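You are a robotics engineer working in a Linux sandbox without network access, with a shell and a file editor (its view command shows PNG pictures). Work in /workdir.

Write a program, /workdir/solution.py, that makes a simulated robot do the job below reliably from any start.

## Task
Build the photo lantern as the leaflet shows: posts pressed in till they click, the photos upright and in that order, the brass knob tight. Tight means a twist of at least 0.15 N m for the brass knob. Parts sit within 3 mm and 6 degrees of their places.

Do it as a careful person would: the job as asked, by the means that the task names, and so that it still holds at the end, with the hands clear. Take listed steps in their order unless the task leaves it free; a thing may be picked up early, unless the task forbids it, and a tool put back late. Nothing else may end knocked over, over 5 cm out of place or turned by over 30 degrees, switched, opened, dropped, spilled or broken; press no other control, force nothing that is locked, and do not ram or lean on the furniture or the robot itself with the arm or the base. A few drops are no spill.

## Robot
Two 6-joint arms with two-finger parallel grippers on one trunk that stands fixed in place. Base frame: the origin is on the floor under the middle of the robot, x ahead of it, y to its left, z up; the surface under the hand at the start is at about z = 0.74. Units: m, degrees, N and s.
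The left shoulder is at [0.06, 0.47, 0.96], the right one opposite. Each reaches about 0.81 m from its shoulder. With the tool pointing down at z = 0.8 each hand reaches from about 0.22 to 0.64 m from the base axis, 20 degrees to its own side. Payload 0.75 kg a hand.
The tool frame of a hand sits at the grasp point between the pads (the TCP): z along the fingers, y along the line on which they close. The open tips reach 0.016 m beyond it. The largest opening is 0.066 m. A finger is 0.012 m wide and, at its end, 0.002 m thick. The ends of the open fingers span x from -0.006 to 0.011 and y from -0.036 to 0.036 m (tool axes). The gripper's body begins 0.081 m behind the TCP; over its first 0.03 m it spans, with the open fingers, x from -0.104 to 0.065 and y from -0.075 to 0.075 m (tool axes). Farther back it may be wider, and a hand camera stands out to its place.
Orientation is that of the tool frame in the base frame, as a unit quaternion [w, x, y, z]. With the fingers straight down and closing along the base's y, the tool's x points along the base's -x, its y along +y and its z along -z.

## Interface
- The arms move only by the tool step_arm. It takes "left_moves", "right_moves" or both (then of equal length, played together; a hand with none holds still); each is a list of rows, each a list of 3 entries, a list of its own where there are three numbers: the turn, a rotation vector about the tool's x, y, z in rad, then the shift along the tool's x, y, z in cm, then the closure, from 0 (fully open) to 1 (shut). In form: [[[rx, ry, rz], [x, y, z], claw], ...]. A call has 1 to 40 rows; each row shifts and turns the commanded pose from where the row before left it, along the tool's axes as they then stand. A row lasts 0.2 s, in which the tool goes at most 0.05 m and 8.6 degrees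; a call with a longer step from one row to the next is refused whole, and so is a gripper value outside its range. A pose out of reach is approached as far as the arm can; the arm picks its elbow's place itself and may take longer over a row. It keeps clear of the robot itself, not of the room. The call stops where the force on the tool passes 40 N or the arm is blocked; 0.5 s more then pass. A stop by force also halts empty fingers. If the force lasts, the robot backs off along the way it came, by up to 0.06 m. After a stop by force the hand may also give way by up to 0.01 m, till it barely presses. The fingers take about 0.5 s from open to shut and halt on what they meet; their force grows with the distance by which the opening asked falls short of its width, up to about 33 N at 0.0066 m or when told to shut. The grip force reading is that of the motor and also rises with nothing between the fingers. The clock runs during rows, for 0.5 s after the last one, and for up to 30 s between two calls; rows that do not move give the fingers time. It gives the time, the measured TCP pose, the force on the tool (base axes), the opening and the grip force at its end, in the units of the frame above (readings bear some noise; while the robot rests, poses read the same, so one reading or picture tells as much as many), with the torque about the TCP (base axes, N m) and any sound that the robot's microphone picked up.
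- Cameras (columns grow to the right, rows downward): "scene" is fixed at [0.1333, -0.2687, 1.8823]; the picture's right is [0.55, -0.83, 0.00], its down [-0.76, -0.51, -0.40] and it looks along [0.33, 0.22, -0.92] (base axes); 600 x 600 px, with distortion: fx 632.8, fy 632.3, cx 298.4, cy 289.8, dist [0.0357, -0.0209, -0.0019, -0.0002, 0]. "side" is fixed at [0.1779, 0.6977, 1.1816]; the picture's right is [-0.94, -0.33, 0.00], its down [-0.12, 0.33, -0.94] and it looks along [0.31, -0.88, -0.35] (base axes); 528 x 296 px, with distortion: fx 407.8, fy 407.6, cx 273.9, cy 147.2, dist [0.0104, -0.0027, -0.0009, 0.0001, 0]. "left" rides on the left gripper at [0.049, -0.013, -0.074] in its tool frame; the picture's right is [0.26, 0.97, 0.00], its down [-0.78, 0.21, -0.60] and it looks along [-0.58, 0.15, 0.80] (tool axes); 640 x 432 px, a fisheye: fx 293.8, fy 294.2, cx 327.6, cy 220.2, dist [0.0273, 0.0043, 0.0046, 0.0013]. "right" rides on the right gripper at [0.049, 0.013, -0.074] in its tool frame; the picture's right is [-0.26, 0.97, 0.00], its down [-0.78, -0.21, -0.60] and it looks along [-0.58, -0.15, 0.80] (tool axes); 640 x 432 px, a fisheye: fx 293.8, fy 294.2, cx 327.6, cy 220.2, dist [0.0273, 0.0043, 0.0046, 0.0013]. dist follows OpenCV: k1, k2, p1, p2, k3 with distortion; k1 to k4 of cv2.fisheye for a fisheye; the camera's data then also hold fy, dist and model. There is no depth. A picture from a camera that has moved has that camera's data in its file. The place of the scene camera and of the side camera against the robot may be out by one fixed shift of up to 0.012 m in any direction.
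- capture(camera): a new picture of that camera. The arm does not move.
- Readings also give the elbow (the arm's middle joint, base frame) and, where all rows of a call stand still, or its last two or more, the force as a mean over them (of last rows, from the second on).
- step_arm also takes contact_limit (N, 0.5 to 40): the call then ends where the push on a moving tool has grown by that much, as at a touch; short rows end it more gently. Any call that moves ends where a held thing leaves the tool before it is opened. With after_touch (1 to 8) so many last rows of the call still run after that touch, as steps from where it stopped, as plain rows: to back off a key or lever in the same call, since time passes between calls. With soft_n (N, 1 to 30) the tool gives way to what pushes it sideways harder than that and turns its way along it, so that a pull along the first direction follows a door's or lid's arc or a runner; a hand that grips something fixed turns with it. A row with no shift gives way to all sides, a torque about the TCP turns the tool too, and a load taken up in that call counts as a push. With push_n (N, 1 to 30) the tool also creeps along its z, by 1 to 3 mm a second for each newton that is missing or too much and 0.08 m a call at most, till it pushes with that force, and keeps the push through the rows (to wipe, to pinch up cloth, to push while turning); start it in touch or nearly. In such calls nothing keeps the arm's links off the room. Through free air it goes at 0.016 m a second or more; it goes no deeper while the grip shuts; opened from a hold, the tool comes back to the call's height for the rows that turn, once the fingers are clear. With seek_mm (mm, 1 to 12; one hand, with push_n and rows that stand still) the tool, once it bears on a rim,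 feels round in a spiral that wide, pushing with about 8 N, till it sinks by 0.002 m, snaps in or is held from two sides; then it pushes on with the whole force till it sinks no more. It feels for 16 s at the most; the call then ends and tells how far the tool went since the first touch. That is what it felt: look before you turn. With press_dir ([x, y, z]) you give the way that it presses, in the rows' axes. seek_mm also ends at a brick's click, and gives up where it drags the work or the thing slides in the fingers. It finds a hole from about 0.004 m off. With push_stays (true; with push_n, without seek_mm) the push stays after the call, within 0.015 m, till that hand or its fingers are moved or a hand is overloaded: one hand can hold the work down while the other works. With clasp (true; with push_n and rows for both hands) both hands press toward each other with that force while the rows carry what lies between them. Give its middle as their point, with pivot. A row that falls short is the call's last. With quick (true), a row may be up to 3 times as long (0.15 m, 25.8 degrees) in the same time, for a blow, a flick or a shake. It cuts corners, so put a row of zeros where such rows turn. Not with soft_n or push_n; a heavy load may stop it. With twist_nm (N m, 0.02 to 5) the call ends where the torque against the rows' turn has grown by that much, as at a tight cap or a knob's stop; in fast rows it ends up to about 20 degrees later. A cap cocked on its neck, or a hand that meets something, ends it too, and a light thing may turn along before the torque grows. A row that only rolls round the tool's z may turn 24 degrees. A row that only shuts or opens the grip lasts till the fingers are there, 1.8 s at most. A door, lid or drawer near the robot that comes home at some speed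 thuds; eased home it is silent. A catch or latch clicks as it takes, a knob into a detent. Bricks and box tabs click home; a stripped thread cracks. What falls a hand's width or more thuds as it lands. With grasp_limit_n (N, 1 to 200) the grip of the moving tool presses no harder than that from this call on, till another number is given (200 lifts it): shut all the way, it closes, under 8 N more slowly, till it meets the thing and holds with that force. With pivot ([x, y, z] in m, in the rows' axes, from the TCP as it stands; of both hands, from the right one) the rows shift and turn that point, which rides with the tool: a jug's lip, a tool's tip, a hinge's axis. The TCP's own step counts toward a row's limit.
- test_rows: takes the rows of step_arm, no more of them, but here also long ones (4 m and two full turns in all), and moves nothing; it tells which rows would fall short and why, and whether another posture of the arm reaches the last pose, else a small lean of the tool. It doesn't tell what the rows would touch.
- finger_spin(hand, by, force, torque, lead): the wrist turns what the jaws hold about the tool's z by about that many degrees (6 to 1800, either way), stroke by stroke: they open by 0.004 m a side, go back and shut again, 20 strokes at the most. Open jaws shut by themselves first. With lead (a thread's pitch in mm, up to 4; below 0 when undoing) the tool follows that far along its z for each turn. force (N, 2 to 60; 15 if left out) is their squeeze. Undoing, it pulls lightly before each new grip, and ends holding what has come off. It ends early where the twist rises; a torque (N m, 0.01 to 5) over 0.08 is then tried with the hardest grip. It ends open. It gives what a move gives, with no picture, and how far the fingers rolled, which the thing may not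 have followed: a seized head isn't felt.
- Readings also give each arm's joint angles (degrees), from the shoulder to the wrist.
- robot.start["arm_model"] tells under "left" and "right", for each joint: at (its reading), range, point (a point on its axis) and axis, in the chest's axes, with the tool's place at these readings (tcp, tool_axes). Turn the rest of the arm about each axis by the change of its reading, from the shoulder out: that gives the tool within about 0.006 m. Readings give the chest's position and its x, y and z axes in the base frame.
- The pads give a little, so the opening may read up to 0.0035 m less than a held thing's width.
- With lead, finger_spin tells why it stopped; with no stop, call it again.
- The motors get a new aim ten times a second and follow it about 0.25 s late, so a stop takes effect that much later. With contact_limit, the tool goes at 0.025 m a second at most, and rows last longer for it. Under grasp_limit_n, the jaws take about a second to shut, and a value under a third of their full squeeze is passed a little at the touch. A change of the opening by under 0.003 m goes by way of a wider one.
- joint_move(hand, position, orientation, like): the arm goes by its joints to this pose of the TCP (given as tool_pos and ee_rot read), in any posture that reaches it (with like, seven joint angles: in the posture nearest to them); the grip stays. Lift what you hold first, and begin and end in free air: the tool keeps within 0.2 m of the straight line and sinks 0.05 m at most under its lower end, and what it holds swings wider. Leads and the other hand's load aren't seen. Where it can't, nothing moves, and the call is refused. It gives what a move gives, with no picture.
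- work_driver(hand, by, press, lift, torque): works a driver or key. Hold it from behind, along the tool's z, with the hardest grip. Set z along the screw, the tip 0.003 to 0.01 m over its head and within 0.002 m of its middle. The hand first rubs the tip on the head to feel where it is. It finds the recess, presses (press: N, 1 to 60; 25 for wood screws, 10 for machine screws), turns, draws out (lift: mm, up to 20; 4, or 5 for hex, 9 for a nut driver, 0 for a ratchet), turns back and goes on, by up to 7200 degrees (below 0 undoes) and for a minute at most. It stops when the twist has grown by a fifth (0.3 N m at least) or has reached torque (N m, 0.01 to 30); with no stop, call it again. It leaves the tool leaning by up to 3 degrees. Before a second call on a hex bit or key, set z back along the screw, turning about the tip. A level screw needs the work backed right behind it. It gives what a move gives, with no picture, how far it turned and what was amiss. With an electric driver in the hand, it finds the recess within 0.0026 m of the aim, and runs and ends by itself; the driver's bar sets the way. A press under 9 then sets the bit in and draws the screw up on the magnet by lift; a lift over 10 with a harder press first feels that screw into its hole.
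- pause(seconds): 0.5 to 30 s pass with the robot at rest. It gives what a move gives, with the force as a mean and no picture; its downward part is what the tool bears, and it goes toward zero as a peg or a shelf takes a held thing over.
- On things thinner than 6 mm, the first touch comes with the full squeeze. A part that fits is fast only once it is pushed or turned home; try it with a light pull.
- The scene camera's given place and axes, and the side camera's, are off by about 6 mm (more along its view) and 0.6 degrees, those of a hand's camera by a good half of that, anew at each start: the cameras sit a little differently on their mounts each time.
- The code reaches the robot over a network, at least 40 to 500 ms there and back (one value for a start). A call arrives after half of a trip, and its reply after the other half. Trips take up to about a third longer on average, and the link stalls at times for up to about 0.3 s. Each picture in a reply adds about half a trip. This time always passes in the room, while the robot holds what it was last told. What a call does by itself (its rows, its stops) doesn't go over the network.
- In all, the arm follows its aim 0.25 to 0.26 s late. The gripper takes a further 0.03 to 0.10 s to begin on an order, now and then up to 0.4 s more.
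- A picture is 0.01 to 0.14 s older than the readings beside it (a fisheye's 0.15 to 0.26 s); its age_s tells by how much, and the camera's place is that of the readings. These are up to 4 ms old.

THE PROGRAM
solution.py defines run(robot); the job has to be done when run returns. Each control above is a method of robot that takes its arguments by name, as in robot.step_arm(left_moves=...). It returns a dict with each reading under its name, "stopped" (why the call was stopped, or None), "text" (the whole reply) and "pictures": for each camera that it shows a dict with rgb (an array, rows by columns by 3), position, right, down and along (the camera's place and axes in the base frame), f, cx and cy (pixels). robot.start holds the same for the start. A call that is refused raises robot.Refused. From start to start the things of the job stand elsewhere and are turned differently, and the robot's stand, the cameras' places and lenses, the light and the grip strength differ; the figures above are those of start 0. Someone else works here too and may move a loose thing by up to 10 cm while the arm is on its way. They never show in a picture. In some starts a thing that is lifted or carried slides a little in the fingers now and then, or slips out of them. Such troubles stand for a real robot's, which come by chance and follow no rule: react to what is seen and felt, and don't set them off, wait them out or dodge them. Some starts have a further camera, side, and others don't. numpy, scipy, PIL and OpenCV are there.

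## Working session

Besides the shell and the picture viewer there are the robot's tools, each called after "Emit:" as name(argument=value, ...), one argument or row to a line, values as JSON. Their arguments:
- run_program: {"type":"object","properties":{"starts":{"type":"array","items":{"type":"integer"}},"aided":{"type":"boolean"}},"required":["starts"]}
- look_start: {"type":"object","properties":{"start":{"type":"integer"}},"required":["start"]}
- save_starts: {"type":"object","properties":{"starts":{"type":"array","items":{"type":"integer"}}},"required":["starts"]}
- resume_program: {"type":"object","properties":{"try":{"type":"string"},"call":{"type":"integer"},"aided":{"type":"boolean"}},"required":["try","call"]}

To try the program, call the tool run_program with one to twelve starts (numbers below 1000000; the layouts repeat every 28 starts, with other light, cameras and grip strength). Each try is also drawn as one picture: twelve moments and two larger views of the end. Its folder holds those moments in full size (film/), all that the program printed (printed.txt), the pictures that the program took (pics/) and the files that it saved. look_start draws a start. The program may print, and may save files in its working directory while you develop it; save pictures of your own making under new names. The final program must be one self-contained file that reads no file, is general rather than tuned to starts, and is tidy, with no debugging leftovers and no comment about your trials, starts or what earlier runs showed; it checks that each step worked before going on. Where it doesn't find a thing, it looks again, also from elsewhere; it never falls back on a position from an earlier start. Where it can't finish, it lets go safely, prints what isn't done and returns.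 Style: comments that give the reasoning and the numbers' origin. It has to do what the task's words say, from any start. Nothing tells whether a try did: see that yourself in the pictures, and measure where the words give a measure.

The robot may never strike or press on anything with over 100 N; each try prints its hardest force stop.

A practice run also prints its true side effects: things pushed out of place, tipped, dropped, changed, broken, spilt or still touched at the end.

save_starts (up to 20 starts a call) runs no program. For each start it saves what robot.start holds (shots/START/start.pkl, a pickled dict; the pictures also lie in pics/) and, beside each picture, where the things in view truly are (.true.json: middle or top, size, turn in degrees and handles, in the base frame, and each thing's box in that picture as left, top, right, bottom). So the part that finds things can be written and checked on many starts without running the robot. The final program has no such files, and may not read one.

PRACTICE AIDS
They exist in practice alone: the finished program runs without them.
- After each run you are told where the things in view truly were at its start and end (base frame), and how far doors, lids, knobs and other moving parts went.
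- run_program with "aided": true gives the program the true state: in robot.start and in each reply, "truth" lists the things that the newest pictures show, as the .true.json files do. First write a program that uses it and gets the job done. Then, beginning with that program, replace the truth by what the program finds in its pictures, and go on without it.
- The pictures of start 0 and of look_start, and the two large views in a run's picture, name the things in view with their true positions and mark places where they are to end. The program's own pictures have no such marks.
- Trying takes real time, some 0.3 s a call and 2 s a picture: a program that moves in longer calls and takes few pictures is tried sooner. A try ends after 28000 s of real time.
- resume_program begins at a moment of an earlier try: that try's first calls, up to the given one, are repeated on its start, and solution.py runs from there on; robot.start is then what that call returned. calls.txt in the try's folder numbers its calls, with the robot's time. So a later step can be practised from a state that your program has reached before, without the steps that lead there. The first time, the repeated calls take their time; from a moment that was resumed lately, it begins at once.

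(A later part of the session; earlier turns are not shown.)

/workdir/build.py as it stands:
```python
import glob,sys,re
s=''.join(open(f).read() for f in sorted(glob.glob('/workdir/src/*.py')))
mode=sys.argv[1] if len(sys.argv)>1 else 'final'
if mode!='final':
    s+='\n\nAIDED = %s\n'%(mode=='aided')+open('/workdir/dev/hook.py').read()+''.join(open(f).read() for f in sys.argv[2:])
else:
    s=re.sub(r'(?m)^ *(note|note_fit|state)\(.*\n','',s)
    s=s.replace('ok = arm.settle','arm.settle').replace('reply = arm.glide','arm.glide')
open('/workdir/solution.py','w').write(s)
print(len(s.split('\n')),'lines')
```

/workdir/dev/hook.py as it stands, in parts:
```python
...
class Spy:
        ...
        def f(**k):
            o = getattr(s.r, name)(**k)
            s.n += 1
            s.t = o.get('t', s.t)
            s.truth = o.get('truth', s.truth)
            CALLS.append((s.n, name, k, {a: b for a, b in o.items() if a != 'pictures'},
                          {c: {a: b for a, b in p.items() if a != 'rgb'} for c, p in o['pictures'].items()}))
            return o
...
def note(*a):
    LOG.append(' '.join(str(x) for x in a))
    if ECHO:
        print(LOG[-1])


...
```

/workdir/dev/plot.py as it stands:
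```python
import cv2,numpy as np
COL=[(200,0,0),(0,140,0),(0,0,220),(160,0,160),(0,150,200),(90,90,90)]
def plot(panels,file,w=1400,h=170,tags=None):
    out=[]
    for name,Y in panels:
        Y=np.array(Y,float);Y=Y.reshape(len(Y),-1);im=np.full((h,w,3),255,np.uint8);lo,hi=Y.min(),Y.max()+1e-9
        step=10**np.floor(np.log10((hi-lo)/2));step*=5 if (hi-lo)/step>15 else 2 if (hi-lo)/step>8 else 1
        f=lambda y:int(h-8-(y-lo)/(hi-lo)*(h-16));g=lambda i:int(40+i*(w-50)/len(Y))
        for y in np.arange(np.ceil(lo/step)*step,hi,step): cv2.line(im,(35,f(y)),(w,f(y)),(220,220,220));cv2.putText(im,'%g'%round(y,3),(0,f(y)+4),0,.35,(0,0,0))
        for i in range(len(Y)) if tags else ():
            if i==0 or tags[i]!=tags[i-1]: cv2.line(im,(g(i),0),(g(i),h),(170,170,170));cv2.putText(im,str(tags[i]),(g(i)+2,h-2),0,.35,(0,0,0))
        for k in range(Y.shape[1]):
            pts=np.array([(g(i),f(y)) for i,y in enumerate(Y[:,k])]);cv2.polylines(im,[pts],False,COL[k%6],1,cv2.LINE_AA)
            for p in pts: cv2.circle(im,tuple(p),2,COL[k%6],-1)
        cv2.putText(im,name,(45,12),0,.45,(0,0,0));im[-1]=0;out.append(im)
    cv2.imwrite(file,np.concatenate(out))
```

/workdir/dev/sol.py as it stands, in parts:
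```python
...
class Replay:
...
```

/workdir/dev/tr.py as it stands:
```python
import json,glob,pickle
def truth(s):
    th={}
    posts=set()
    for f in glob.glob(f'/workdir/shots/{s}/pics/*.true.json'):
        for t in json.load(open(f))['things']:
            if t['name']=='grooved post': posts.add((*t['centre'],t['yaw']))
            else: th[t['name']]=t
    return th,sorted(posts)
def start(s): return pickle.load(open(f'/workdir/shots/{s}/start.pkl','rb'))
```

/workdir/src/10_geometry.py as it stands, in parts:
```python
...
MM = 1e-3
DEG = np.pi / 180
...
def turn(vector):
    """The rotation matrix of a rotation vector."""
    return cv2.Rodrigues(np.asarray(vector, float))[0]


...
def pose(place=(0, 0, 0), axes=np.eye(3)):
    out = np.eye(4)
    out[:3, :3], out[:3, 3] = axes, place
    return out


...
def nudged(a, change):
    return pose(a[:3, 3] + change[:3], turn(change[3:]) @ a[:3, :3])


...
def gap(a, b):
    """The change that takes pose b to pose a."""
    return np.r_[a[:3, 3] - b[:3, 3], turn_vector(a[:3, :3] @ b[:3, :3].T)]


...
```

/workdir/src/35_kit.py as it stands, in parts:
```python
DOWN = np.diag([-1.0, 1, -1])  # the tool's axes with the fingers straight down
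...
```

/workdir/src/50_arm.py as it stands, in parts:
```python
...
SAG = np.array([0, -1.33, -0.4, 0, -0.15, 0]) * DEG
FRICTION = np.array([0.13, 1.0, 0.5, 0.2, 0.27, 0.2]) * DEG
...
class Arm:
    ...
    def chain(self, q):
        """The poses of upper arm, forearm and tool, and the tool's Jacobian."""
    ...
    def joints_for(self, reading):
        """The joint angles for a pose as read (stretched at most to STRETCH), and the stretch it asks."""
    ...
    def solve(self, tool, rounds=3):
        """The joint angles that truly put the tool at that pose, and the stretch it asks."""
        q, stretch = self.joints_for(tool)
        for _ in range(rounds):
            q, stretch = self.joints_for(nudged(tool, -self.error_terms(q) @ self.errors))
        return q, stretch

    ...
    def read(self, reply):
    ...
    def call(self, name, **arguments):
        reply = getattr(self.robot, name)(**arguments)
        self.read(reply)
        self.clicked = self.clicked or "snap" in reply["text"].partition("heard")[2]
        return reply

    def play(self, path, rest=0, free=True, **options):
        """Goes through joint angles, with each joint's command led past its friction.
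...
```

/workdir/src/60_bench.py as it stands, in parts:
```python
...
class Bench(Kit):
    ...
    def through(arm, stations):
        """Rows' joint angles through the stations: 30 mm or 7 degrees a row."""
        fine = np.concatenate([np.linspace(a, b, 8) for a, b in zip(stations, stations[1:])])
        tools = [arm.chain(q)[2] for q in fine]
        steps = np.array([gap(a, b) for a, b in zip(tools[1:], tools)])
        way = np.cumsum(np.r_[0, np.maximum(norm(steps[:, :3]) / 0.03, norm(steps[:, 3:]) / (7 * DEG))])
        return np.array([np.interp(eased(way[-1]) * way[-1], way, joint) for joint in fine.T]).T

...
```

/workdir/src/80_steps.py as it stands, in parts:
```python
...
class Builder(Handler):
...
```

```bash
cd /workdir/dev && export OMP_NUM_THREADS=1 && cat > an3.py <<'E'
from sol import *
from scipy.optimize import least_squares
def series(run,side):
    r=Replay(run);a=Arm(r,side);T0=a.chain(a.q+SAG)[2];rel=np.eye(4);out=[];q0=a.q
    for n in sorted(r.calls):
        _,name,k,o,_=r.calls[n]
        if name not in('step_arm','pause'):continue
        mv=k.get(side+'_moves',[])
        if name=='step_arm' and not mv: continue
        for rr,p,c in mv: rel=rel@pose(np.array(p)/100,turn(rr))
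        a.read(o)
        if o['stopped']:break
        tau=a.chain(a.q)[3].T@np.r_[o[side+'_contact_force'],o[side+'_torque']]
        out.append((n,name,rel,a.q,tau,len(mv),a.width))
    return a,T0,q0,out
if __name__=='__main__':
  D={}
  for run in sys.argv[1:]:
    for side in('right','left'):
        a,T0,q0,out=series(run,side)
        out=[o for o in out if o[1]=='step_arm']
        Q=np.array([o[3] for o in out]);tau=np.array([o[4] for o in out])
        def lead(x): return np.array([a.joints_for(nudged(T0,x)@o[2])[0] for o in out])-Q
        def res(x):
            L=lead(x[:6]);return ((L-x[12:18]*DEG)*x[6:12]-tau)/np.array([.3,.3,.2,.1,.1,.03])
        s=least_squares(lambda x:res(x).ravel(),np.r_[np.zeros(6),80,80,80,20,20,10,SAG/DEG],loss='soft_l1')
        x=s.x;T=nudged(T0,x[:6])
        print(run,side,'aim0-q0',(a.joints_for(T)[0]-q0)/DEG,'rot',gap(T,pose(axes=DOWN))[3:]/DEG,'k',x[6:12].round(),'off',x[12:18],'res',res(x).std(0))
        D[run,side]=(np.array([o[0] for o in out]),Q,lead(x[:6]),tau,np.array([o[5] for o in out]))
  pickle.dump(D,open('/workdir/tmp/leads.pkl','wb'))
E
python3 an3.py 015_start0 015_start4 015_start6 015_start10 015_start9 015_start1
```

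```text
015_start0 right aim0-q0 [-2.44 -1.74 11.26  9.04 -9.58 -5.29] rot [ 7.24 -5.46  1.11] k [ -2. -15.   0.  -0.   8.  -0.] off [ -0.01  -2.71 316.67   1.04  -4.79 -59.24] res [1.9  3.93 6.52 1.59 7.19 1.1 ]
015_start0 left aim0-q0 [-0.    0.77 -0.91  0.28 -0.62 -0.6 ] rot [ 0.17 -0.32  0.48] k [ -0. -45.   1. -36.   5.  -1.] off [ 0.    0.1  29.27  0.18  1.13 -0.18] res [ 3.85 10.7  11.83  3.18  9.5   1.63]
015_start4 right aim0-q0 [-4.58 -2.06 -0.42  2.8  -0.1  -2.17] rot [ 1.48 -2.35 -2.36] k [   3.  -29. -111.   -1.   14.    0.] off [ -2.01  -3.67  -0.43  -0.47  -0.13 -89.09] res [1.23 4.97 4.48 1.2  6.93 0.83]
015_start4 left aim0-q0 [-4.63  0.35 -0.83  0.26  1.06 -0.27] rot [ 1.23  0.35 -4.33] k [ -0. -19.   0.  -1.   0.  -0.] off [ 0.   -1.14 48.04  0.79 20.28 -0.25] res [1.51 3.13 5.13 1.54 7.64 0.86]
015_start6 right aim0-q0 [-4.32 -0.79 -0.01 -0.48 -0.2   0.31] rot [ 0.23  1.18 -4.47] k [ -32.  -31. -116.    0.   17.    1.] off [  -4.23   -1.     -0.16 -133.74   -0.21    0.  ] res [1.06 4.21 3.76 1.18 6.84 0.95]
015_start6 left aim0-q0 [60.84 -1.98 -0.43  1.37 -0.06 -1.01] rot [ 1.06 -2.16 61.76] k [  0. -32. -96.   1.   1.  -0.] off [-0.02 -2.34  0.06  0.95  3.54 -1.15] res [1.72 4.91 4.98 1.69 7.22 1.03]
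015_start10 right aim0-q0 [ 0.11 -0.69 -0.36  0.07  0.19  0.07] rot [ 0.19 -0.17  0.17] k [ -71.  -30. -114.   -2.  -23.   -2.] off [ 0.11 -1.27 -0.25  0.05 -0.12  0.15] res [1.65 4.08 4.02 2.35 7.42 2.29]
015_start10 left aim0-q0 [-0.43 -0.47 -0.14 -0.44 -0.16  0.09] rot [-0.3   0.36 -0.52] k [ -17.  -27. -110.   -3.   12.   -0.] off [-0.7  -0.55 -0.36 -0.38  0.05 -1.8 ] res [1.04 4.86 4.26 1.2  7.05 0.8 ]
015_start9 right aim0-q0 [-3.97 -0.78 -0.72 -1.41  1.44  0.21] rot [ 0.68  2.44 -3.9 ] k [-16. -27.   0.   0. -36.  -2.] off [  -3.78   -1.91 1604.99 -196.67    0.26   -0.03] res [1.12 3.91 6.22 1.19 6.82 1.6 ]
015_start9 left aim0-q0 [-1.16 -2.08  0.13  1.48 -0.37 -1.1 ] rot [-0.44 -2.12 -0.06] k [ -7. -17. -85.   0.  22.  -0.] off [-0.8  -2.95  0.03  3.41 -0.28  0.11] res [1.42 4.52 4.98 1.38 7.43 0.96]
015_start1 right aim0-q0 [-133.04   -3.99    1.11   -5.24   -3.39    1.16] rot [  -8.25   -5.3  -133.78] k [ -0. -24.   0.   0.   8.  -0.] off [  0.05  -2.92 202.4  -65.84  -1.64   0.46] res [1.32 3.78 5.89 1.13 6.6  0.87]
015_start1 left aim0-q0 [ 0.63  0.09 -0.57 -0.13 -0.1  -0.55] rot [-0.04  0.09  1.07] k [-21. -20.   0.   0. -17.  -1.] off [   0.73   -0.85 1100.2   197.49   -0.38   -0.15] res [1.7  5.39 6.22 1.5  7.71 1.14]
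```

```bash
cd /workdir/dev && export OMP_NUM_THREADS=1 && cat > an4.py <<'E'
from an3 import *
from plot import plot
D={}
for run in sys.argv[1:]:
    for side in('right','left'):
        a,T0,q0,out=series(run,side)
        out=[o for o in out if o[1]=='step_arm']
        Q=np.array([o[3] for o in out]);dq=np.diff(np.r_[[q0],Q],axis=0)
        G=np.array([a.chain(q)[3][2] for q in Q])
        big=(abs(dq)>.3*DEG)&(np.array([o[5] for o in out])<14)[:,None]
        def lead(x): return np.array([a.joints_for(nudged(T0,x)@o[2])[0] for o in out])-Q
        def res(x):
            return (lead(x[:6])/DEG-x[6:12]*G-x[12:18]*np.sign(dq))*big
        s=least_squares(lambda x:res(x).ravel()/.2,np.r_[np.zeros(12),FRICTION/DEG],loss='cauchy')
        x=s.x;T=nudged(T0,x[:6]);R=res(x)
        print(run[4:],side[0],'aim0-q0',(a.joints_for(T)[0]-q0)/DEG,'rot',gap(T,pose(axes=DOWN))[3:]/DEG,'g',x[7:11].round(1),'fr',x[12:18],'res',np.array([np.median(abs(R[big[:,j],j]))*1.48 for j in range(6)]))
        D[run,side]=(np.array([o[0] for o in out]),Q,lead(x[:6]),G,np.array([o[5] for o in out]),x)
pickle.dump(D,open('/workdir/tmp/leads.pkl','wb'))
E
python3 an4.py 015_start0 015_start4 015_start6 015_start10 015_start9 015_start1
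cat > an5.py <<'E'
from sol import *
from plot import plot
D=pickle.load(open('/workdir/tmp/leads.pkl','rb'))
n,Q,L,G,rows,x=D[sys.argv[1],sys.argv[2]];m=(n>=int(sys.argv[3]))&(n<=int(sys.argv[4]))
dq=np.diff(Q,axis=0,prepend=Q[:1])
plot([('q%d lead, dq'%j,np.c_[L[m,j]/DEG,np.clip(dq[m,j]/DEG,-1,1)]) for j in range(6)],'/workdir/tmp/a.png',tags=[int(k)//10*10 for k in n[m]])
E
python3 an5.py 015_start0 left 205 300
```

```text
start0 r aim0-q0 [-0.5  -0.83 -0.79 -0.13  0.49  0.14] rot [ 0.6   0.8  -0.64] g [ 2.8  1.6  4.1 -3.4] fr [0.75 1.15 0.43 0.03 0.1  0.01] res [0.1  0.23 0.23 0.17 0.25 0.27]
start0 l aim0-q0 [-0.17 -0.75 -0.24  0.13 -0.14 -0.35] rot [-0.22 -0.43  0.07] g [2.6 0.4 2.2 6.9] fr [0.17 1.27 0.38 0.09 0.1  0.11] res [0.31 0.3  0.43 0.31 0.33 0.3 ]
start4 r aim0-q0 [ 0.09 -0.53 -0.38  0.17 -0.11  0.01] rot [0.73 0.67 0.08] g [2.4 1.8 3.5 3. ] fr [0.09 1.18 0.41 0.04 0.21 0.05] res [0.08 0.14 0.28 0.2  0.22 0.16]
start4 l aim0-q0 [ 0.05 -0.63 -0.76  0.18  0.07 -0.14] rot [-0.48 -0.47  0.21] g [3.  1.  2.2 3.7] fr [0.16 1.03 0.36 0.1  0.24 0.16] res [0.14 0.22 0.31 0.23 0.32 0.28]
start6 r aim0-q0 [-0.09 -0.86 -0.09 -0.08 -0.1   0.07] rot [ 0.45  0.92 -0.12] g [2.4 1.2 5.2 2.4] fr [ 0.06  1.24  0.47  0.03  0.12 -0.03] res [0.07 0.15 0.22 0.19 0.26 0.18]
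start6 l aim0-q0 [ 0.14 -0.15 -1.19 -0.04  0.38  0.04] rot [-0.2  -0.22  0.1 ] g [ 2.2  2.1 -0.8 -5.7] fr [0.13 1.19 0.44 0.01 0.3  0.02] res [0.13 0.21 0.26 0.15 0.26 0.17]
start10 r aim0-q0 [-0.02 -0.65 -0.56  0.03  0.28  0.01] rot [ 0.2  -0.25  0.1 ] g [ 2.7  1.3  2.1 -1.2] fr [0.18 1.15 0.45 0.1  0.14 0.15] res [0.07 0.18 0.28 0.24 0.27 0.31]
start10 l aim0-q0 [ 0.09 -0.93 -0.34 -0.1   0.02  0.01] rot [-0.47 -0.19  0.08] g [ 2.6  1.6 -1.3 -0.4] fr [0.17 1.17 0.47 0.01 0.22 0.03] res [0.09 0.12 0.25 0.24 0.29 0.37]
start9 r aim0-q0 [-0.15 -0.85 -0.13  0.03 -0.07 -0.07] rot [ 0.85  0.75 -0.1 ] g [3.  0.9 1.1 4.2] fr [0.1  1.33 0.33 0.04 0.1  0.03] res [0.05 0.21 0.3  0.16 0.27 0.24]
start9 l aim0-q0 [-0.   -0.75 -0.31 -0.02  0.33 -0.1 ] rot [-0.1   0.04 -0.02] g [ 3.  -0.6  1.6  1.6] fr [0.13 1.18 0.45 0.08 0.28 0.12] res [0.05 0.18 0.32 0.16 0.25 0.22]
start1 r aim0-q0 [-0.18 -1.08 -0.41  0.1   0.16  0.05] rot [ 0.54 -0.39 -0.22] g [2.8 0.7 1.8 2. ] fr [0.25 1.16 0.34 0.04 0.09 0.03] res [0.14 0.29 0.17 0.18 0.24 0.29]
start1 l aim0-q0 [-0.24 -0.14 -0.7   0.07 -0.01 -0.36] rot [-0.07 -0.23 -0.  ] g [2.2 0.7 1.3 4.7] fr [0.16 1.19 0.33 0.   0.2  0.01] res [0.26 0.28 0.43 0.27 0.32 0.36]
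```

View /workdir/tmp/a.png

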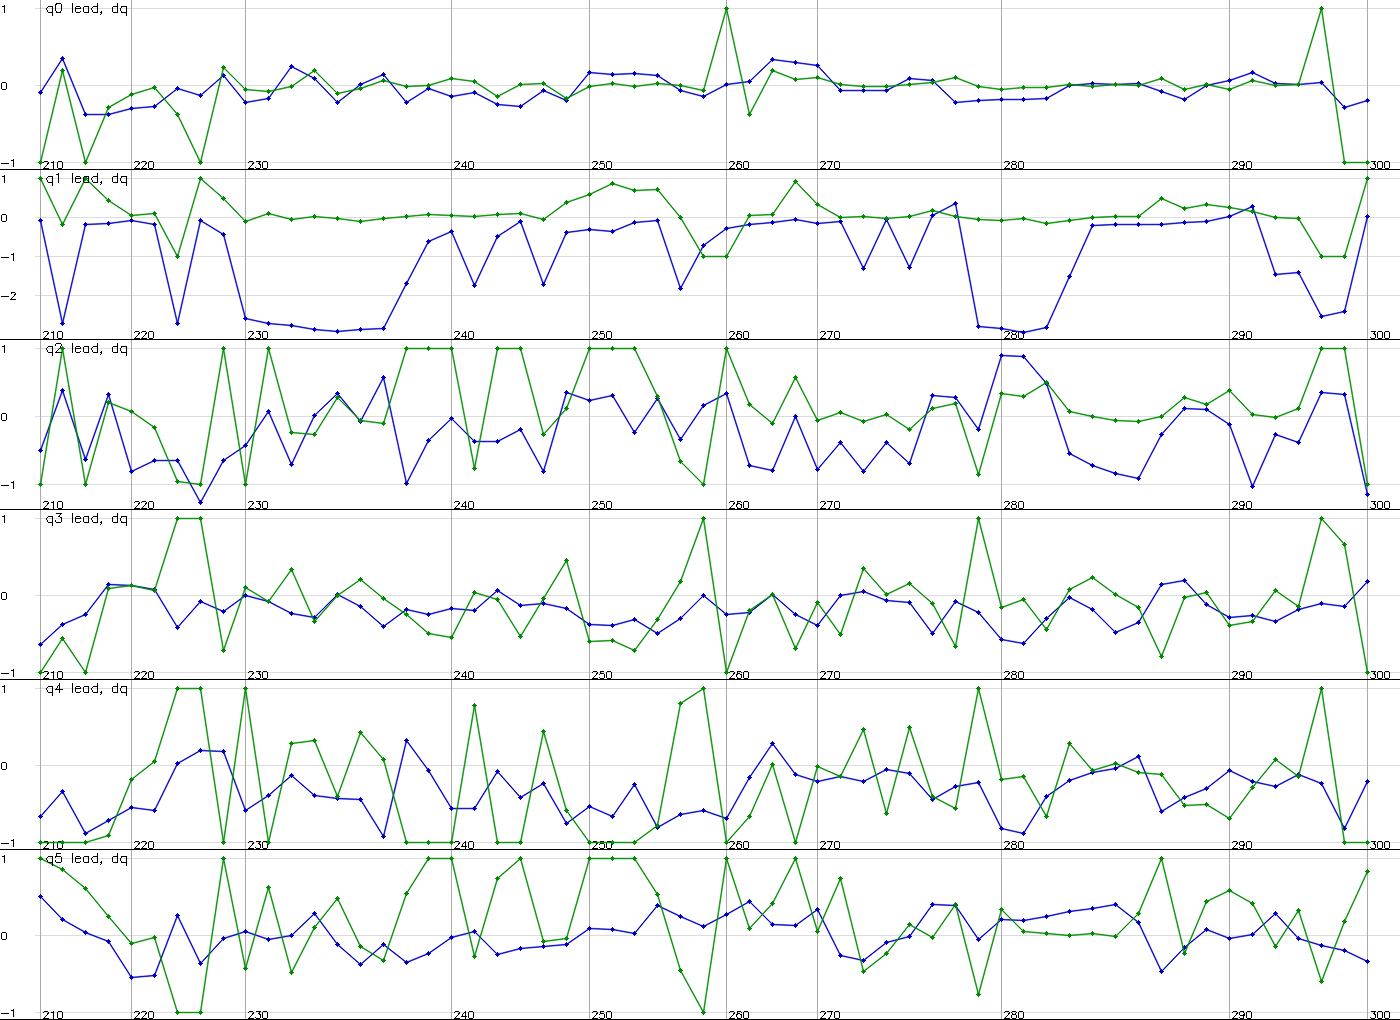

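```bash
cd /workdir/dev && export OMP_NUM_THREADS=1 && cat > an6.py <<'E'
from sol import *
D=pickle.load(open('/workdir/tmp/leads.pkl','rb'))
n,Q,L,G,rows,x=D[sys.argv[1],sys.argv[2]]
r=Replay(sys.argv[1]);a=Arm(r,sys.argv[2])
A=Q+L
for i in range(1,len(n)):
    if int(sys.argv[3])<=n[i]<=int(sys.argv[4]):
        Tq,Ta=a.chain(Q[i])[2],a.chain(A[i])[2];g=gap(Tq,Ta)
        print(n[i],rows[i],'t%.1f'%r.calls[n[i]][3]['t'],'dcmd',(A[i]-A[i-1])/DEG,'dq',(Q[i]-Q[i-1])/DEG,'lead',L[i]/DEG,'err',(g[:3]/MM).round(1),g[3:]/DEG)
E
python3 an6.py 015_start0 left 214 256
```

```text
215 1 t406.1 dcmd [ 0.63 -2.83  2.39 -0.3  -1.38  0.55] dq [ 0.19 -0.2   1.51 -0.56 -1.71  0.85] lead [ 0.34 -2.72  0.38 -0.38 -0.34  0.2 ] err [ -3.4  -1.4 -23.6] [ 1.4   2.32 -0.53]
216 8 t409.2 dcmd [-3.02  7.81 -3.35 -1.45 -4.54  0.44] dq [-2.3   5.29 -2.34 -1.59 -3.99  0.61] lead [-0.38 -0.2  -0.63 -0.25 -0.89  0.03] err [-3.9  5.4 -6.4] [ 0.7   1.37 -0.2 ]
219 1 t412.5 dcmd [-0.3   0.48  1.16  0.47 -0.74  0.12] dq [-0.3   0.43  0.21  0.08 -0.92  0.24] lead [-0.39 -0.15  0.32  0.14 -0.72 -0.09] err [1.2 2.  0.2] [-0.09  0.46 -0.  ]
220 1 t413.4 dcmd [-0.05  0.09 -1.05  0.1  -0.02 -0.58] dq [-0.13  0.03  0.08  0.12 -0.19 -0.11] lead [-0.31 -0.09 -0.81  0.12 -0.55 -0.56] err [-4.   4.5 -5.7] [ 0.49  0.98 -0.39]
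221 2 t414.6 dcmd [0. 0. 0. 0. 0. 0.] dq [-0.03  0.09 -0.16  0.06  0.04 -0.03] lead [-0.27 -0.17 -0.65  0.07 -0.59 -0.52] err [-3.7  4.  -5.7] [ 0.5   0.94 -0.44]
222 8 t416.8 dcmd [-0.16 -4.97 -0.95  2.07  3.44 -3.01] dq [-0.39 -2.42 -0.95  2.56  2.83 -3.79] lead [-0.05 -2.72 -0.64 -0.42  0.02  0.26] err [ -4.8   4.4 -30.6] [2.   2.84 0.09]
225 14 t422.8 dcmd [-17.15  10.86 -40.94   8.78  27.27 -27.7 ] dq [-17.07   8.23 -40.33   8.44  27.11 -27.07] lead [-0.13 -0.09 -1.25 -0.08  0.18 -0.37] err [-0.   2.6 -9. ] [ 0.89  0.53 -0.08]
228 6 t427.3 dcmd [ 0.49  0.13  4.24 -0.86 -3.31  2.  ] dq [ 0.23  0.48  3.63 -0.72 -3.31  1.67] lead [ 0.13 -0.45 -0.65 -0.22  0.18 -0.05] err [-1.2  0.3 -9.1] [ 0.83  0.45 -0.07]
231 1 t430.8 dcmd [-0.41 -2.26 -1.13  0.3   0.65 -0.35] dq [-0.06 -0.12 -1.36  0.1   1.42 -0.44] lead [-0.23 -2.59 -0.42 -0.01 -0.59  0.04] err [  1.6   1.5 -31.1] [ 2.63  2.39 -0.01]
232 1 t431.6 dcmd [-0.03 -0.04  1.81 -0.15 -1.25  0.52] dq [-0.09  0.09  1.31 -0.08 -1.45  0.62] lead [-0.17 -2.72  0.07 -0.08 -0.39 -0.06] err [  2.4   0.1 -29.2] [ 2.26  1.92 -0.06]
233 1 t432.4 dcmd [ 0.39 -0.12 -1.02  0.17  0.54 -0.43] dq [-0.02 -0.06 -0.24  0.34  0.28 -0.49] lead [ 0.25 -2.77 -0.7  -0.24 -0.14 -0.01] err [ -1.5  -1.3 -34.8] [ 2.81  2.26 -0.3 ]
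234 1 t433.3 dcmd [ 0.03 -0.07  0.45 -0.39  0.06  0.38] dq [ 0.19  0.01 -0.27 -0.34  0.32  0.09] lead [ 0.08 -2.86  0.02 -0.29 -0.4   0.28] err [  0.7  -1.1 -31.3] [ 2.56  2.12 -0.02]
235 1 t434.1 dcmd [-0.43 -0.07  0.58  0.29 -0.44  0.06] dq [-0.12 -0.03  0.27 -0.01 -0.41  0.47] lead [-0.23 -2.91  0.33  0.01 -0.44 -0.12] err [  3.2  -0.3 -29.3] [ 2.17  1.93 -0.07]
236 1 t434.9 dcmd [ 0.19 -0.07 -0.47  0.04  0.41 -0.41] dq [-0.04 -0.11 -0.06  0.2   0.42 -0.15] lead [ 0.01 -2.86 -0.08 -0.15 -0.45 -0.38] err [  0.8  -0.7 -31.8] [ 2.54  1.92 -0.52]
237 1 t435.8 dcmd [ 0.18 -0.01  0.55 -0.31 -0.42 -0.07] dq [ 0.06 -0.04 -0.1  -0.05  0.07 -0.33] lead [ 0.13 -2.84  0.57 -0.41 -0.93 -0.12] err [  0.   -1.1 -28.2] [ 2.55  1.7  -0.65]
238 1 t436.8 dcmd [-0.38  1.15  0.03 -0.03 -0.1   0.3 ] dq [-0.02  0.02  1.58 -0.25 -1.35  0.54] lead [-0.23 -1.7  -0.98 -0.19  0.32 -0.36] err [  2.3   2.2 -24.5] [1.86 1.28 0.09]
239 5 t438.5 dcmd [ 0.18  1.16  3.07 -0.56 -3.02  1.78] dq [-0.01  0.07  2.45 -0.5  -2.62  1.66] lead [-0.04 -0.61 -0.36 -0.25 -0.08 -0.24] err [ 0.1  1.5 -9.3] [ 0.91  0.38 -0.2 ]
240 5 t440.1 dcmd [-0.02  0.28  2.39 -0.48 -2.39  1.26] dq [ 0.09  0.04  2.07 -0.56 -1.9   1.05] lead [-0.15 -0.37 -0.03 -0.18 -0.56 -0.03] err [ 0.1  2.3 -5. ] [ 0.76  0.47 -0.17]
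241 1 t440.9 dcmd [ 0.09 -1.37 -1.1   0.01  0.77 -0.2 ] dq [ 0.04  0.01 -0.76  0.04  0.78 -0.28] lead [-0.1  -1.75 -0.37 -0.2  -0.57  0.05] err [ -0.6   2.4 -22.1] [ 2.05  1.66 -0.16]
244 5 t445.1 dcmd [-0.3   1.31  1.95  0.21 -1.52  0.44] dq [-0.14  0.07  1.95 -0.06 -2.01  0.73] lead [-0.25 -0.5  -0.36  0.06 -0.08 -0.25] err [ 1.1  2.5 -7.8] [0.63 0.54 0.01]
245 6 t447.0 dcmd [-0.02  0.49  2.01 -0.75 -2.23  1.23] dq [ 0.01  0.1   1.84 -0.54 -1.89  1.16] lead [-0.28 -0.12 -0.2  -0.14 -0.43 -0.18] err [ 1.1  3.3 -3.2] [ 0.57  0.27 -0.09]
246 1 t447.8 dcmd [ 0.22 -1.66 -0.88 -0.02  0.61 -0.05] dq [ 0.02 -0.05 -0.27 -0.04  0.43 -0.08] lead [-0.08 -1.72 -0.81 -0.12 -0.24 -0.15] err [ -1.6   3.1 -24.2] [ 2.08  1.7  -0.17]
249 5 t452.1 dcmd [-0.29  1.72  1.27  0.38 -1.1  -0.03] dq [-0.17  0.38  0.11  0.45 -0.59 -0.05] lead [-0.2  -0.39  0.34 -0.18 -0.75 -0.13] err [ 0.7  2.1 -3. ] [ 0.59  0.3  -0.3 ]
250 6 t453.9 dcmd [ 0.34  0.66  1.71 -0.8  -2.11  1.23] dq [-0.02  0.59  1.82 -0.61 -2.32  1.02] lead [ 0.17 -0.32  0.24 -0.38 -0.54  0.08] err [-1.9  0.1 -3. ] [ 0.63  0.18 -0.43]
251 6 t455.8 dcmd [-0.01  0.79  1.47 -0.61 -2.01  1.21] dq [ 0.02  0.85  1.4  -0.59 -1.88  1.23] lead [ 0.14 -0.38  0.31 -0.4  -0.66  0.07] err [-1.8  0.4 -3.3] [ 0.69  0.23 -0.5 ]
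252 6 t457.6 dcmd [-0.    0.91  1.26 -0.65 -1.92  1.21] dq [-0.02  0.67  1.81 -0.72 -2.32  1.26] lead [ 0.15 -0.13 -0.24 -0.32 -0.26  0.02] err [-2.4  0.9 -3.6] [ 0.62  0.2  -0.35]
253 6 t459.5 dcmd [-0.01  0.74  0.79 -0.49 -1.34  0.88] dq [ 0.02  0.69  0.29 -0.31 -0.78  0.53] lead [ 0.13 -0.09  0.26 -0.5  -0.81  0.38] err [-2.1  0.7 -0.7] [ 0.65  0.29 -0.37]
254 1 t460.4 dcmd [-0.22 -1.74 -1.25  0.37  0.97 -0.6 ] dq [-0.01 -0.01 -0.66  0.18  0.8  -0.46] lead [-0.08 -1.82 -0.33 -0.31 -0.64  0.24] err [ -2.8   4.4 -22.8] [ 2.15  1.8  -0.13]
```

```bash
cd /workdir/dev && export OMP_NUM_THREADS=1 && cat > an7.py <<'E'
from sol import *
D=pickle.load(open('/workdir/tmp/leads.pkl','rb'))
allR=[];allB=[];rw=[]
for key,(n,Q,L,G,rows,x) in D.items():
    if key==('015_start0','right'):continue
    log=open('/workdir/runs/%s/log.txt'%key[0]).read()
    import re
    sinks={int(m) for m in re.findall(r'#(\d+) sink',log)};sinks|={s+k for s in sinks for k in(1,2)}
    dq=np.diff(Q,axis=0,prepend=Q[:1]);R=L/DEG-x[6:12]*G-x[12:18]*np.sign(dq)
    m=np.array([k not in sinks for k in n]);allR.append(R[m]);allB.append((abs(dq)>.25*DEG)[m]);rw.append(rows[m])
R=np.concatenate(allR);B=np.concatenate(allB);rw=np.concatenate(rw)
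for name,sel in(('1 row',rw==1),('3-12 rows',(rw>2)&(rw<13))):
    print(name,sel.sum())
    C=np.zeros((6,6))
    for i in range(6):
        for j in range(6):
            m=sel&B[:,i]&B[:,j]&(abs(R[:,i])<1.2)&(abs(R[:,j])<1.2)
            C[i,j]=np.corrcoef(R[m,i],R[m,j])[0,1] if i!=j else R[m,i].std()
    print(C)
E
python3 an7.py; python3 an6.py 015_start10 right 60 110
```

```text
1 row 739
[[ 0.29  0.16 -0.34 -0.55 -0.04  0.33]
 [ 0.16  0.24 -0.7   0.13  0.45 -0.07]
 [-0.34 -0.7   0.41 -0.16 -0.79  0.24]
 [-0.55  0.13 -0.16  0.22  0.14 -0.71]
 [-0.04  0.45 -0.79  0.14  0.32 -0.16]
 [ 0.33 -0.07  0.24 -0.71 -0.16  0.31]]
3-12 rows 361
[[ 0.16 -0.02  0.09 -0.17  0.09  0.29]
 [-0.02  0.23 -0.52 -0.03  0.4   0.07]
 [ 0.09 -0.52  0.35 -0.1  -0.68 -0.  ]
 [-0.17 -0.03 -0.1   0.27 -0.02 -0.79]
 [ 0.09  0.4  -0.68 -0.02  0.29  0.01]
 [ 0.29  0.07 -0.   -0.79  0.01  0.3 ]]
60 5 t135.6 dcmd [-0.28  0.82  0.64  0.71 -1.36 -0.64] dq [-0.17  0.65  0.26  0.73 -0.83 -0.43] lead [-0.19 -0.04  0.23  0.38 -0.7  -0.53] err [-2.1 -0.3  0.1] [-0.54  0.3   0.09]
61 5 t137.2 dcmd [ 0.28  0.51  0.34  0.25 -0.8  -0.39] dq [ 0.05 -0.01  0.53  0.73 -1.19 -0.66] lead [ 0.04  0.49  0.05 -0.11 -0.31 -0.27] err [0.  0.2 5. ] [ 0.28  0.07 -0.22]
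62 1 t137.9 dcmd [-0.14 -1.84 -1.    0.3   0.71  0.4 ] dq [-0.03 -0.01  0.04  0.16  0.03 -0.12] lead [-0.07 -1.34 -0.99  0.04  0.37  0.26] err [ -3.9  -4.5 -18.9] [-1.61  1.05  0.18]
63 2 t138.9 dcmd [0. 0. 0. 0. 0. 0.] dq [-0.03  0.03 -0.09  0.11  0.17 -0.19] lead [-0.03 -1.37 -0.9  -0.08  0.2   0.45] err [ -4.   -4.5 -18.7] [-1.6   1.13  0.34]
64 9 t141.2 dcmd [-1.92 -7.3   2.16 -0.57  5.01  0.02] dq [-1.76 -6.11  1.52 -0.59  4.65  0.35] lead [-0.2  -2.55 -0.27 -0.06  0.56  0.12] err [ -2.1   0.  -25.6] [-1.77  1.43  0.09]
65 17 t145.4 dcmd [-18.05  -4.2   10.16 -38.84  -9.76  97.92] dq [-18.11  -4.1    9.6  -38.49  -8.96  97.65] lead [-0.14 -2.65  0.29 -0.4  -0.24  0.39] err [ -2.6   0.8 -23.4] [-1.24  2.38  0.27]
68 8 t150.8 dcmd [-1.34  8.77 -3.1  -1.14 -4.39  0.61] dq [-1.42  6.11 -1.53 -1.17 -4.77  0.77] lead [-0.05  0.01 -1.28 -0.38  0.13  0.22] err [-6.7 -2.3 -7.5] [-0.37  1.17  0.11]
71 1 t153.7 dcmd [ 0.29  0.36 -0.11 -0.21 -0.46 -0.21] dq [ 0.07  0.74 -0.77  0.   -0.02 -0.15] lead [ 0.17 -0.38 -0.62 -0.58 -0.3   0.17] err [-4.4 -3.3 -8. ] [-0.32  1.35 -0.37]
72 1 t154.4 dcmd [ 0.02 -2.34  1.11 -0.15 -0.16  0.27] dq [ 0.18  0.03  0.21 -0.7  -0.14  0.64] lead [ 0.01 -2.74  0.27 -0.03 -0.32 -0.2 ] err [ -3.5  -2.5 -25.1] [-1.35  2.37 -0.3 ]
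73 2 t155.6 dcmd [0. 0. 0. 0. 0. 0.] dq [ 0.06 -0.16  0.24  0.09 -0.2  -0.18] lead [-0.05 -2.59  0.04 -0.12 -0.11 -0.02] err [ -4.3  -1.9 -24.8] [-1.28  2.33 -0.06]
74 8 t157.8 dcmd [ 0.02 -2.5  -2.39  1.66  4.12 -2.18] dq [ 0.04 -2.45 -1.55  0.98  3.98 -1.35] lead [-0.06 -2.64 -0.81  0.55  0.02 -0.84] err [ -5.7  -4.3 -29.9] [-1.84  2.68 -0.48]
77 27 t166.4 dcmd [ 28.78  -4.93   9.77  38.79   0.62 -90.77] dq [ 28.74  -7.17   8.76  39.15   0.86 -91.34] lead [-0.02 -0.39  0.21  0.19 -0.21 -0.27] err [-0.  -0.1 -2.7] [-0.42  0.19 -0.06]
80 5 t170.3 dcmd [-0.2   1.28  0.48  0.42 -1.43 -0.65] dq [-0.09  1.28  0.79  0.32 -1.57 -0.94] lead [-0.13 -0.39 -0.11  0.29 -0.08  0.02] err [-1.3 -1.2 -4.4] [-0.62  0.08  0.31]
83 1 t173.4 dcmd [-0.06  0.3  -1.02  0.18 -0.17  0.24] dq [-0.03  0.28 -0.28  0.08 -0.07  0.25] lead [-0.16 -0.38 -0.85  0.39 -0.18  0.  ] err [-3.7 -5.  -8.7] [-1.35  0.43  0.41]
84 1 t174.2 dcmd [ 0.11  0.06 -0.04  0.08 -0.07 -0.37] dq [ 0.   -0.06  0.04  0.05 -0.27 -0.16] lead [-0.05 -0.25 -0.92  0.42  0.02 -0.21] err [-2.4 -5.2 -7.9] [-1.2   0.35  0.05]
85 1 t175.1 dcmd [ 0.    0.02 -0.11  0.01  0.49  0.34] dq [ 0.01  0.11 -0.13  0.01  0.24 -0.04] lead [-0.06 -0.34 -0.91  0.41  0.27  0.17] err [-1.9 -4.6 -8.3] [-1.06  0.08  0.31]
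86 2 t176.1 dcmd [-0.12  0.39  1.12  0.28 -0.93 -0.62] dq [-0.09  0.23  0.47  0.61 -0.86 -0.63] lead [-0.09 -0.18 -0.25  0.09  0.2   0.19] err [-0.9 -0.8 -2.9] [-0.26 -0.05  0.23]
87 2 t177.1 dcmd [ 0.21  0.28 -0.68 -0.32 -0.43  0.05] dq [ 0.13  0.24 -0.02 -0.28 -0.14  0.18] lead [-0.01 -0.14 -0.91  0.04 -0.09  0.06] err [-3.  -4.9 -6.5] [-0.98  0.53  0.11]
88 5 t178.7 dcmd [-0.21  1.22  1.59  1.31 -1.79 -1.39] dq [-0.14  0.86  0.57  1.03 -1.49 -1.21] lead [-0.07  0.22  0.1   0.32 -0.39 -0.12] err [-0.6 -0.2  2. ] [-0.13 -0.1   0.26]
89 1 t179.4 dcmd [ 0.03 -1.74 -0.54 -0.18  0.48  0.09] dq [ 0.02  0.01 -0.01  0.02  0.01 -0.  ] lead [-0.07 -1.53 -0.43  0.11  0.08 -0.03] err [ -2.6  -3.9 -16.1] [-1.68  0.87  0.07]
90 2 t180.4 dcmd [0. 0. 0. 0. 0. 0.] dq [-0.01 -0.    0.01  0.01 -0.11 -0.03] lead [-0.06 -1.52 -0.44  0.1   0.19 -0.  ] err [ -2.3  -3.7 -16. ] [-1.6   0.8   0.04]
91 9 t182.7 dcmd [-1.85 -7.94  1.86 -1.64  5.58  0.97] dq [-1.73 -6.85  1.22 -1.58  5.36  0.74] lead [-0.17 -2.61  0.2   0.05  0.41  0.23] err [ -0.6   0.9 -21. ] [-1.77  0.9   0.26]
92 18 t187.1 dcmd [-32.34   4.04   0.99 -37.47  -6.73  87.17] dq [-32.31   1.77   1.18 -37.07  -6.05  87.03] lead [-0.2  -0.34  0.   -0.35 -0.27  0.37] err [-2.1  1.6 -3.5] [-0.16  0.66  0.32]
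95 1 t190.1 dcmd [-0.12 -2.48 -1.17  0.88  0.24 -0.64] dq [-0.13 -0.31 -0.23  0.41 -0.1  -0.22] lead [-0.19 -2.5  -0.93  0.12  0.07 -0.05] err [ -6.9  -1.7 -27.7] [-1.51  3.    0.21]
96 8 t193.5 dcmd [-1.14  9.45 -2.75 -1.47 -4.63  0.81] dq [-1.2   7.41 -3.   -1.1  -4.34  0.77] lead [-0.13 -0.46 -0.69 -0.24 -0.22 -0.  ] err [-5.7 -0.9 -8.6] [-0.39  1.31 -0.05]
99 1 t196.5 dcmd [ 0.21 -1.    1.08 -0.09 -0.37 -0.35] dq [-0.03  0.08  0.15 -0.34 -0.59 -0.17] lead [ 0.11 -1.54  0.24  0.    0.   -0.18] err [ -0.9  -1.5 -12.8] [-0.46  1.18 -0.28]
100 1 t197.3 dcmd [ 0.04 -1.14  0.05  0.57  0.44  0.33] dq [ 0.02 -0.05  0.06  0.52  0.47  0.08] lead [ 0.13 -2.64  0.23  0.05 -0.03  0.07] err [ -2.5  -2.6 -22.9] [-1.07  2.2  -0.04]
101 2 t198.5 dcmd [0. 0. 0. 0. 0. 0.] dq [-0.01 -0.21  0.23  0.13 -0.31  0.05] lead [ 0.13 -2.43  0.   -0.08  0.28  0.03] err [ -2.7  -2.2 -22. ] [-0.8   2.01 -0.09]
102 8 t200.7 dcmd [-0.14 -2.86 -2.31  1.7   3.92 -2.05] dq [-0.01 -2.72 -1.75  1.74  4.41 -1.89] lead [-0.   -2.57 -0.56 -0.12 -0.21 -0.13] err [ -6.2  -2.6 -27.4] [-1.23  3.08 -0.22]
105 16 t206.9 dcmd [ 35.12   0.21   1.2  -10.38  10.53  32.33] dq [ 35.09  -2.12   0.81 -10.49  10.1   32.29] lead [ 0.03 -0.25 -0.16 -0.    0.22 -0.1 ] err [-0.2 -0.4 -2.9] [-0.11  0.15 -0.04]
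108 5 t210.7 dcmd [ 0.    1.17  0.4  -0.81 -0.72  1.19] dq [ 0.07  1.24  0.33 -0.79 -0.49  1.21] lead [-0.04 -0.31 -0.09 -0.02 -0.01 -0.12] err [-0.8 -0.6 -3.2] [-0.3   0.23 -0.08]
```

```bash
cd /workdir && cat > tmp/exp.py <<'E'


def _run(robot):
    b = Builder(robot); a = b.right
    a.play(b.through(a, [a.q, a.solve(pose((.40, -.15, .95), DOWN))[0]]), rest=1)
    def rows(*r, **k):
        a.call('step_arm', right_moves=[[list(map(float, x[3:6] if len(x) > 3 else (0, 0, 0))), [float(v) / 10 for v in x[:3]], 0] for x in r], **k)
    O = (0, 0, 0)
    def block(name, f, n=24):
        note('BLOCK', name, robot.n + 1)
        for i in range(n): f(1 - 2 * (i % 2))
    block('zero1', lambda s: rows(O), 16)
    block('zero5', lambda s: rows(*[O] * 5), 10)
    block('tiny', lambda s: rows((0, 0, s * .01)))
    block('0.3mm', lambda s: rows((0, 0, s * .3)))
    block('2mm', lambda s: rows((0, 0, s * 2)))
    block('30mm', lambda s: rows((0, 0, s * 30)), 40)
    block('30mm+3zero', lambda s: rows((0, 0, s * 30), O, O, O), 40)
    block('30mm+tiny', lambda s: rows((0, 0, s * 30), *[(0, 0, s * .01)] * 3), 40)
    block('10x3mm', lambda s: rows(*[(0, 0, s * 3)] * 10), 40)
    block('30mm limit', lambda s: rows((0, 0, s * 30), contact_limit=39), 40)
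    block('30mm quick', lambda s: rows((0, 0, s * 30), quick=True), 30)
    block('30mm pivot', lambda s: rows((0, 0, s * 30), pivot=[0, 0, .05]), 30)
    note('BLOCK end', robot.n + 1)
E
python3 build.py aided tmp/exp.py
```

```text
2210 lines
```

Emit:
run_program(
  starts=[0,10],
  aided=true,
)

```text
start 0: the program ran to its end; ended at 477 s after 359 calls; force stops 0; side effects: none; picture: runs/016_start0/film.png
truly, at the start (base frame, m): weighted lantern base middle [0.547, -0.025, 0.764], turned -47.0 degrees; flameless votive middle [0.59, -0.426, 0.773], turned -114.0 degrees; spring photo middle [0.492, 0.115, 0.799], turned -90.0 degrees; summer photo middle [0.607, 0.24, 0.799], turned -90.0 degrees; autumn photo middle [0.492, 0.24, 0.799], turned -90.0 degrees; winter photo middle [0.607, 0.115, 0.799], turned -90.0 degrees; roof deck middle [0.366, 0.113, 0.78], turned 75.0 degrees; pitched roof middle [0.37, -0.245, 0.766], turned -90.0 degrees; roof cowl middle [0.412, -0.377, 0.755], turned -135.0 degrees; grooved post middle [0.605, -0.16, 0.812], turned -90.0 degrees; grooved post middle [0.605, -0.22, 0.812], turned -90.0 degrees; grooved post middle [0.605, -0.28, 0.812], turned -90.0 degrees; grooved post middle [0.605, -0.34, 0.812], turned -90.0 degrees; brass knob middle [0.39, -0.153, 0.759], turned 114.0 degrees; lantern project board middle [0.47, -0.035, 0.751], turned -90.0 degrees; yellow baby t-shirt middle [0.553, -0.928, 0.765], its own corners (two of the hem, then the upper outer ends) [[0.509, -0.907, 0.746], [0.541, -0.911, 0.747], [0.491, -0.898, 0.748], [0.584, -0.982, 0.746]], the middle of its top edge [0.561, -0.859, 0.747], 28% lying open
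truly, at the end (base frame, m): weighted lantern base middle [0.547, -0.025, 0.764], turned -47.0 degrees; flameless votive middle [0.59, -0.426, 0.773], turned -114.0 degrees; spring photo middle [0.492, 0.115, 0.799], turned -90.0 degrees; summer photo middle [0.607, 0.24, 0.799], turned -90.0 degrees; autumn photo middle [0.492, 0.24, 0.799], turned -90.0 degrees; winter photo middle [0.607, 0.115, 0.799], turned -90.0 degrees; roof deck middle [0.366, 0.113, 0.78], turned 75.0 degrees; pitched roof middle [0.37, -0.245, 0.766], turned -90.0 degrees; roof cowl middle [0.412, -0.377, 0.755], turned -135.0 degrees; grooved post middle [0.605, -0.16, 0.812], turned -90.0 degrees; grooved post middle [0.605, -0.22, 0.812], turned -90.0 degrees; grooved post middle [0.605, -0.28, 0.812], turned -90.0 degrees; grooved post middle [0.605, -0.34, 0.812], turned -90.0 degrees; brass knob middle [0.39, -0.153, 0.759], turned 114.0 degrees; lantern project board middle [0.47, -0.035, 0.751], turned -90.0 degrees; lantern leaflet middle [0.776, -0.011, 0.873], turned -95.0 degrees
real 427 cpu 4

start 10: the program ran to its end; ended at 445 s after 359 calls; force stops 0; side effects: none; picture: runs/016_start10/film.png
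truly, at the start (base frame, m): weighted lantern base middle [0.328, -0.117, 0.764], turned -12.0 degrees; flameless votive middle [0.561, 0.011, 0.782], turned 156.0 degrees; spring photo middle [0.442, 0.115, 0.799], turned -90.0 degrees; summer photo middle [0.557, 0.24, 0.799], turned -90.0 degrees; autumn photo middle [0.442, 0.24, 0.799], turned -90.0 degrees; winter photo middle [0.557, 0.115, 0.799], turned -90.0 degrees; roof deck middle [0.32, 0.101, 0.78], turned 98.0 degrees; pitched roof middle [0.321, -0.324, 0.766], turned -156.0 degrees; roof cowl middle [0.477, -0.199, 0.755], turned 17.0 degrees; grooved post middle [0.555, -0.16, 0.812], turned -90.0 degrees; grooved post middle [0.555, -0.22, 0.812], turned -90.0 degrees; grooved post middle [0.555, -0.28, 0.812], turned -90.0 degrees; grooved post middle [0.555, -0.34, 0.812], turned -90.0 degrees; brass knob middle [0.491, -0.091, 0.759], turned 49.0 degrees; lantern project board middle [0.42, -0.035, 0.751], turned -90.0 degrees; lantern leaflet middle [0.724, -0.145, 0.873], turned -92.0 degrees
truly, at the end (base frame, m): weighted lantern base middle [0.328, -0.117, 0.764], turned -12.0 degrees; flameless votive middle [0.561, 0.011, 0.782], turned 156.0 degrees; spring photo middle [0.442, 0.115, 0.799], turned -90.0 degrees; summer photo middle [0.557, 0.24, 0.799], turned -90.0 degrees; autumn photo middle [0.442, 0.24, 0.799], turned -90.0 degrees; winter photo middle [0.557, 0.115, 0.799], turned -90.0 degrees; roof deck middle [0.32, 0.101, 0.78], turned 98.0 degrees; pitched roof middle [0.321, -0.324, 0.766], turned -156.0 degrees; roof cowl middle [0.477, -0.199, 0.755], turned 17.0 degrees; grooved post middle [0.555, -0.16, 0.812], turned -90.0 degrees; grooved post middle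 [0.555, -0.22, 0.812], turned -90.0 degrees; grooved post middle [0.555, -0.28, 0.812], turned -90.0 degrees; grooved post middle [0.555, -0.34, 0.812], turned -90.0 degrees; brass knob middle [0.491, -0.091, 0.759], turned 49.0 degrees; lantern project board middle [0.42, -0.035, 0.751], turned -90.0 degrees; lantern leaflet middle [0.724, -0.145, 0.873], turned -92.0 degrees
real 400 cpu 3
```

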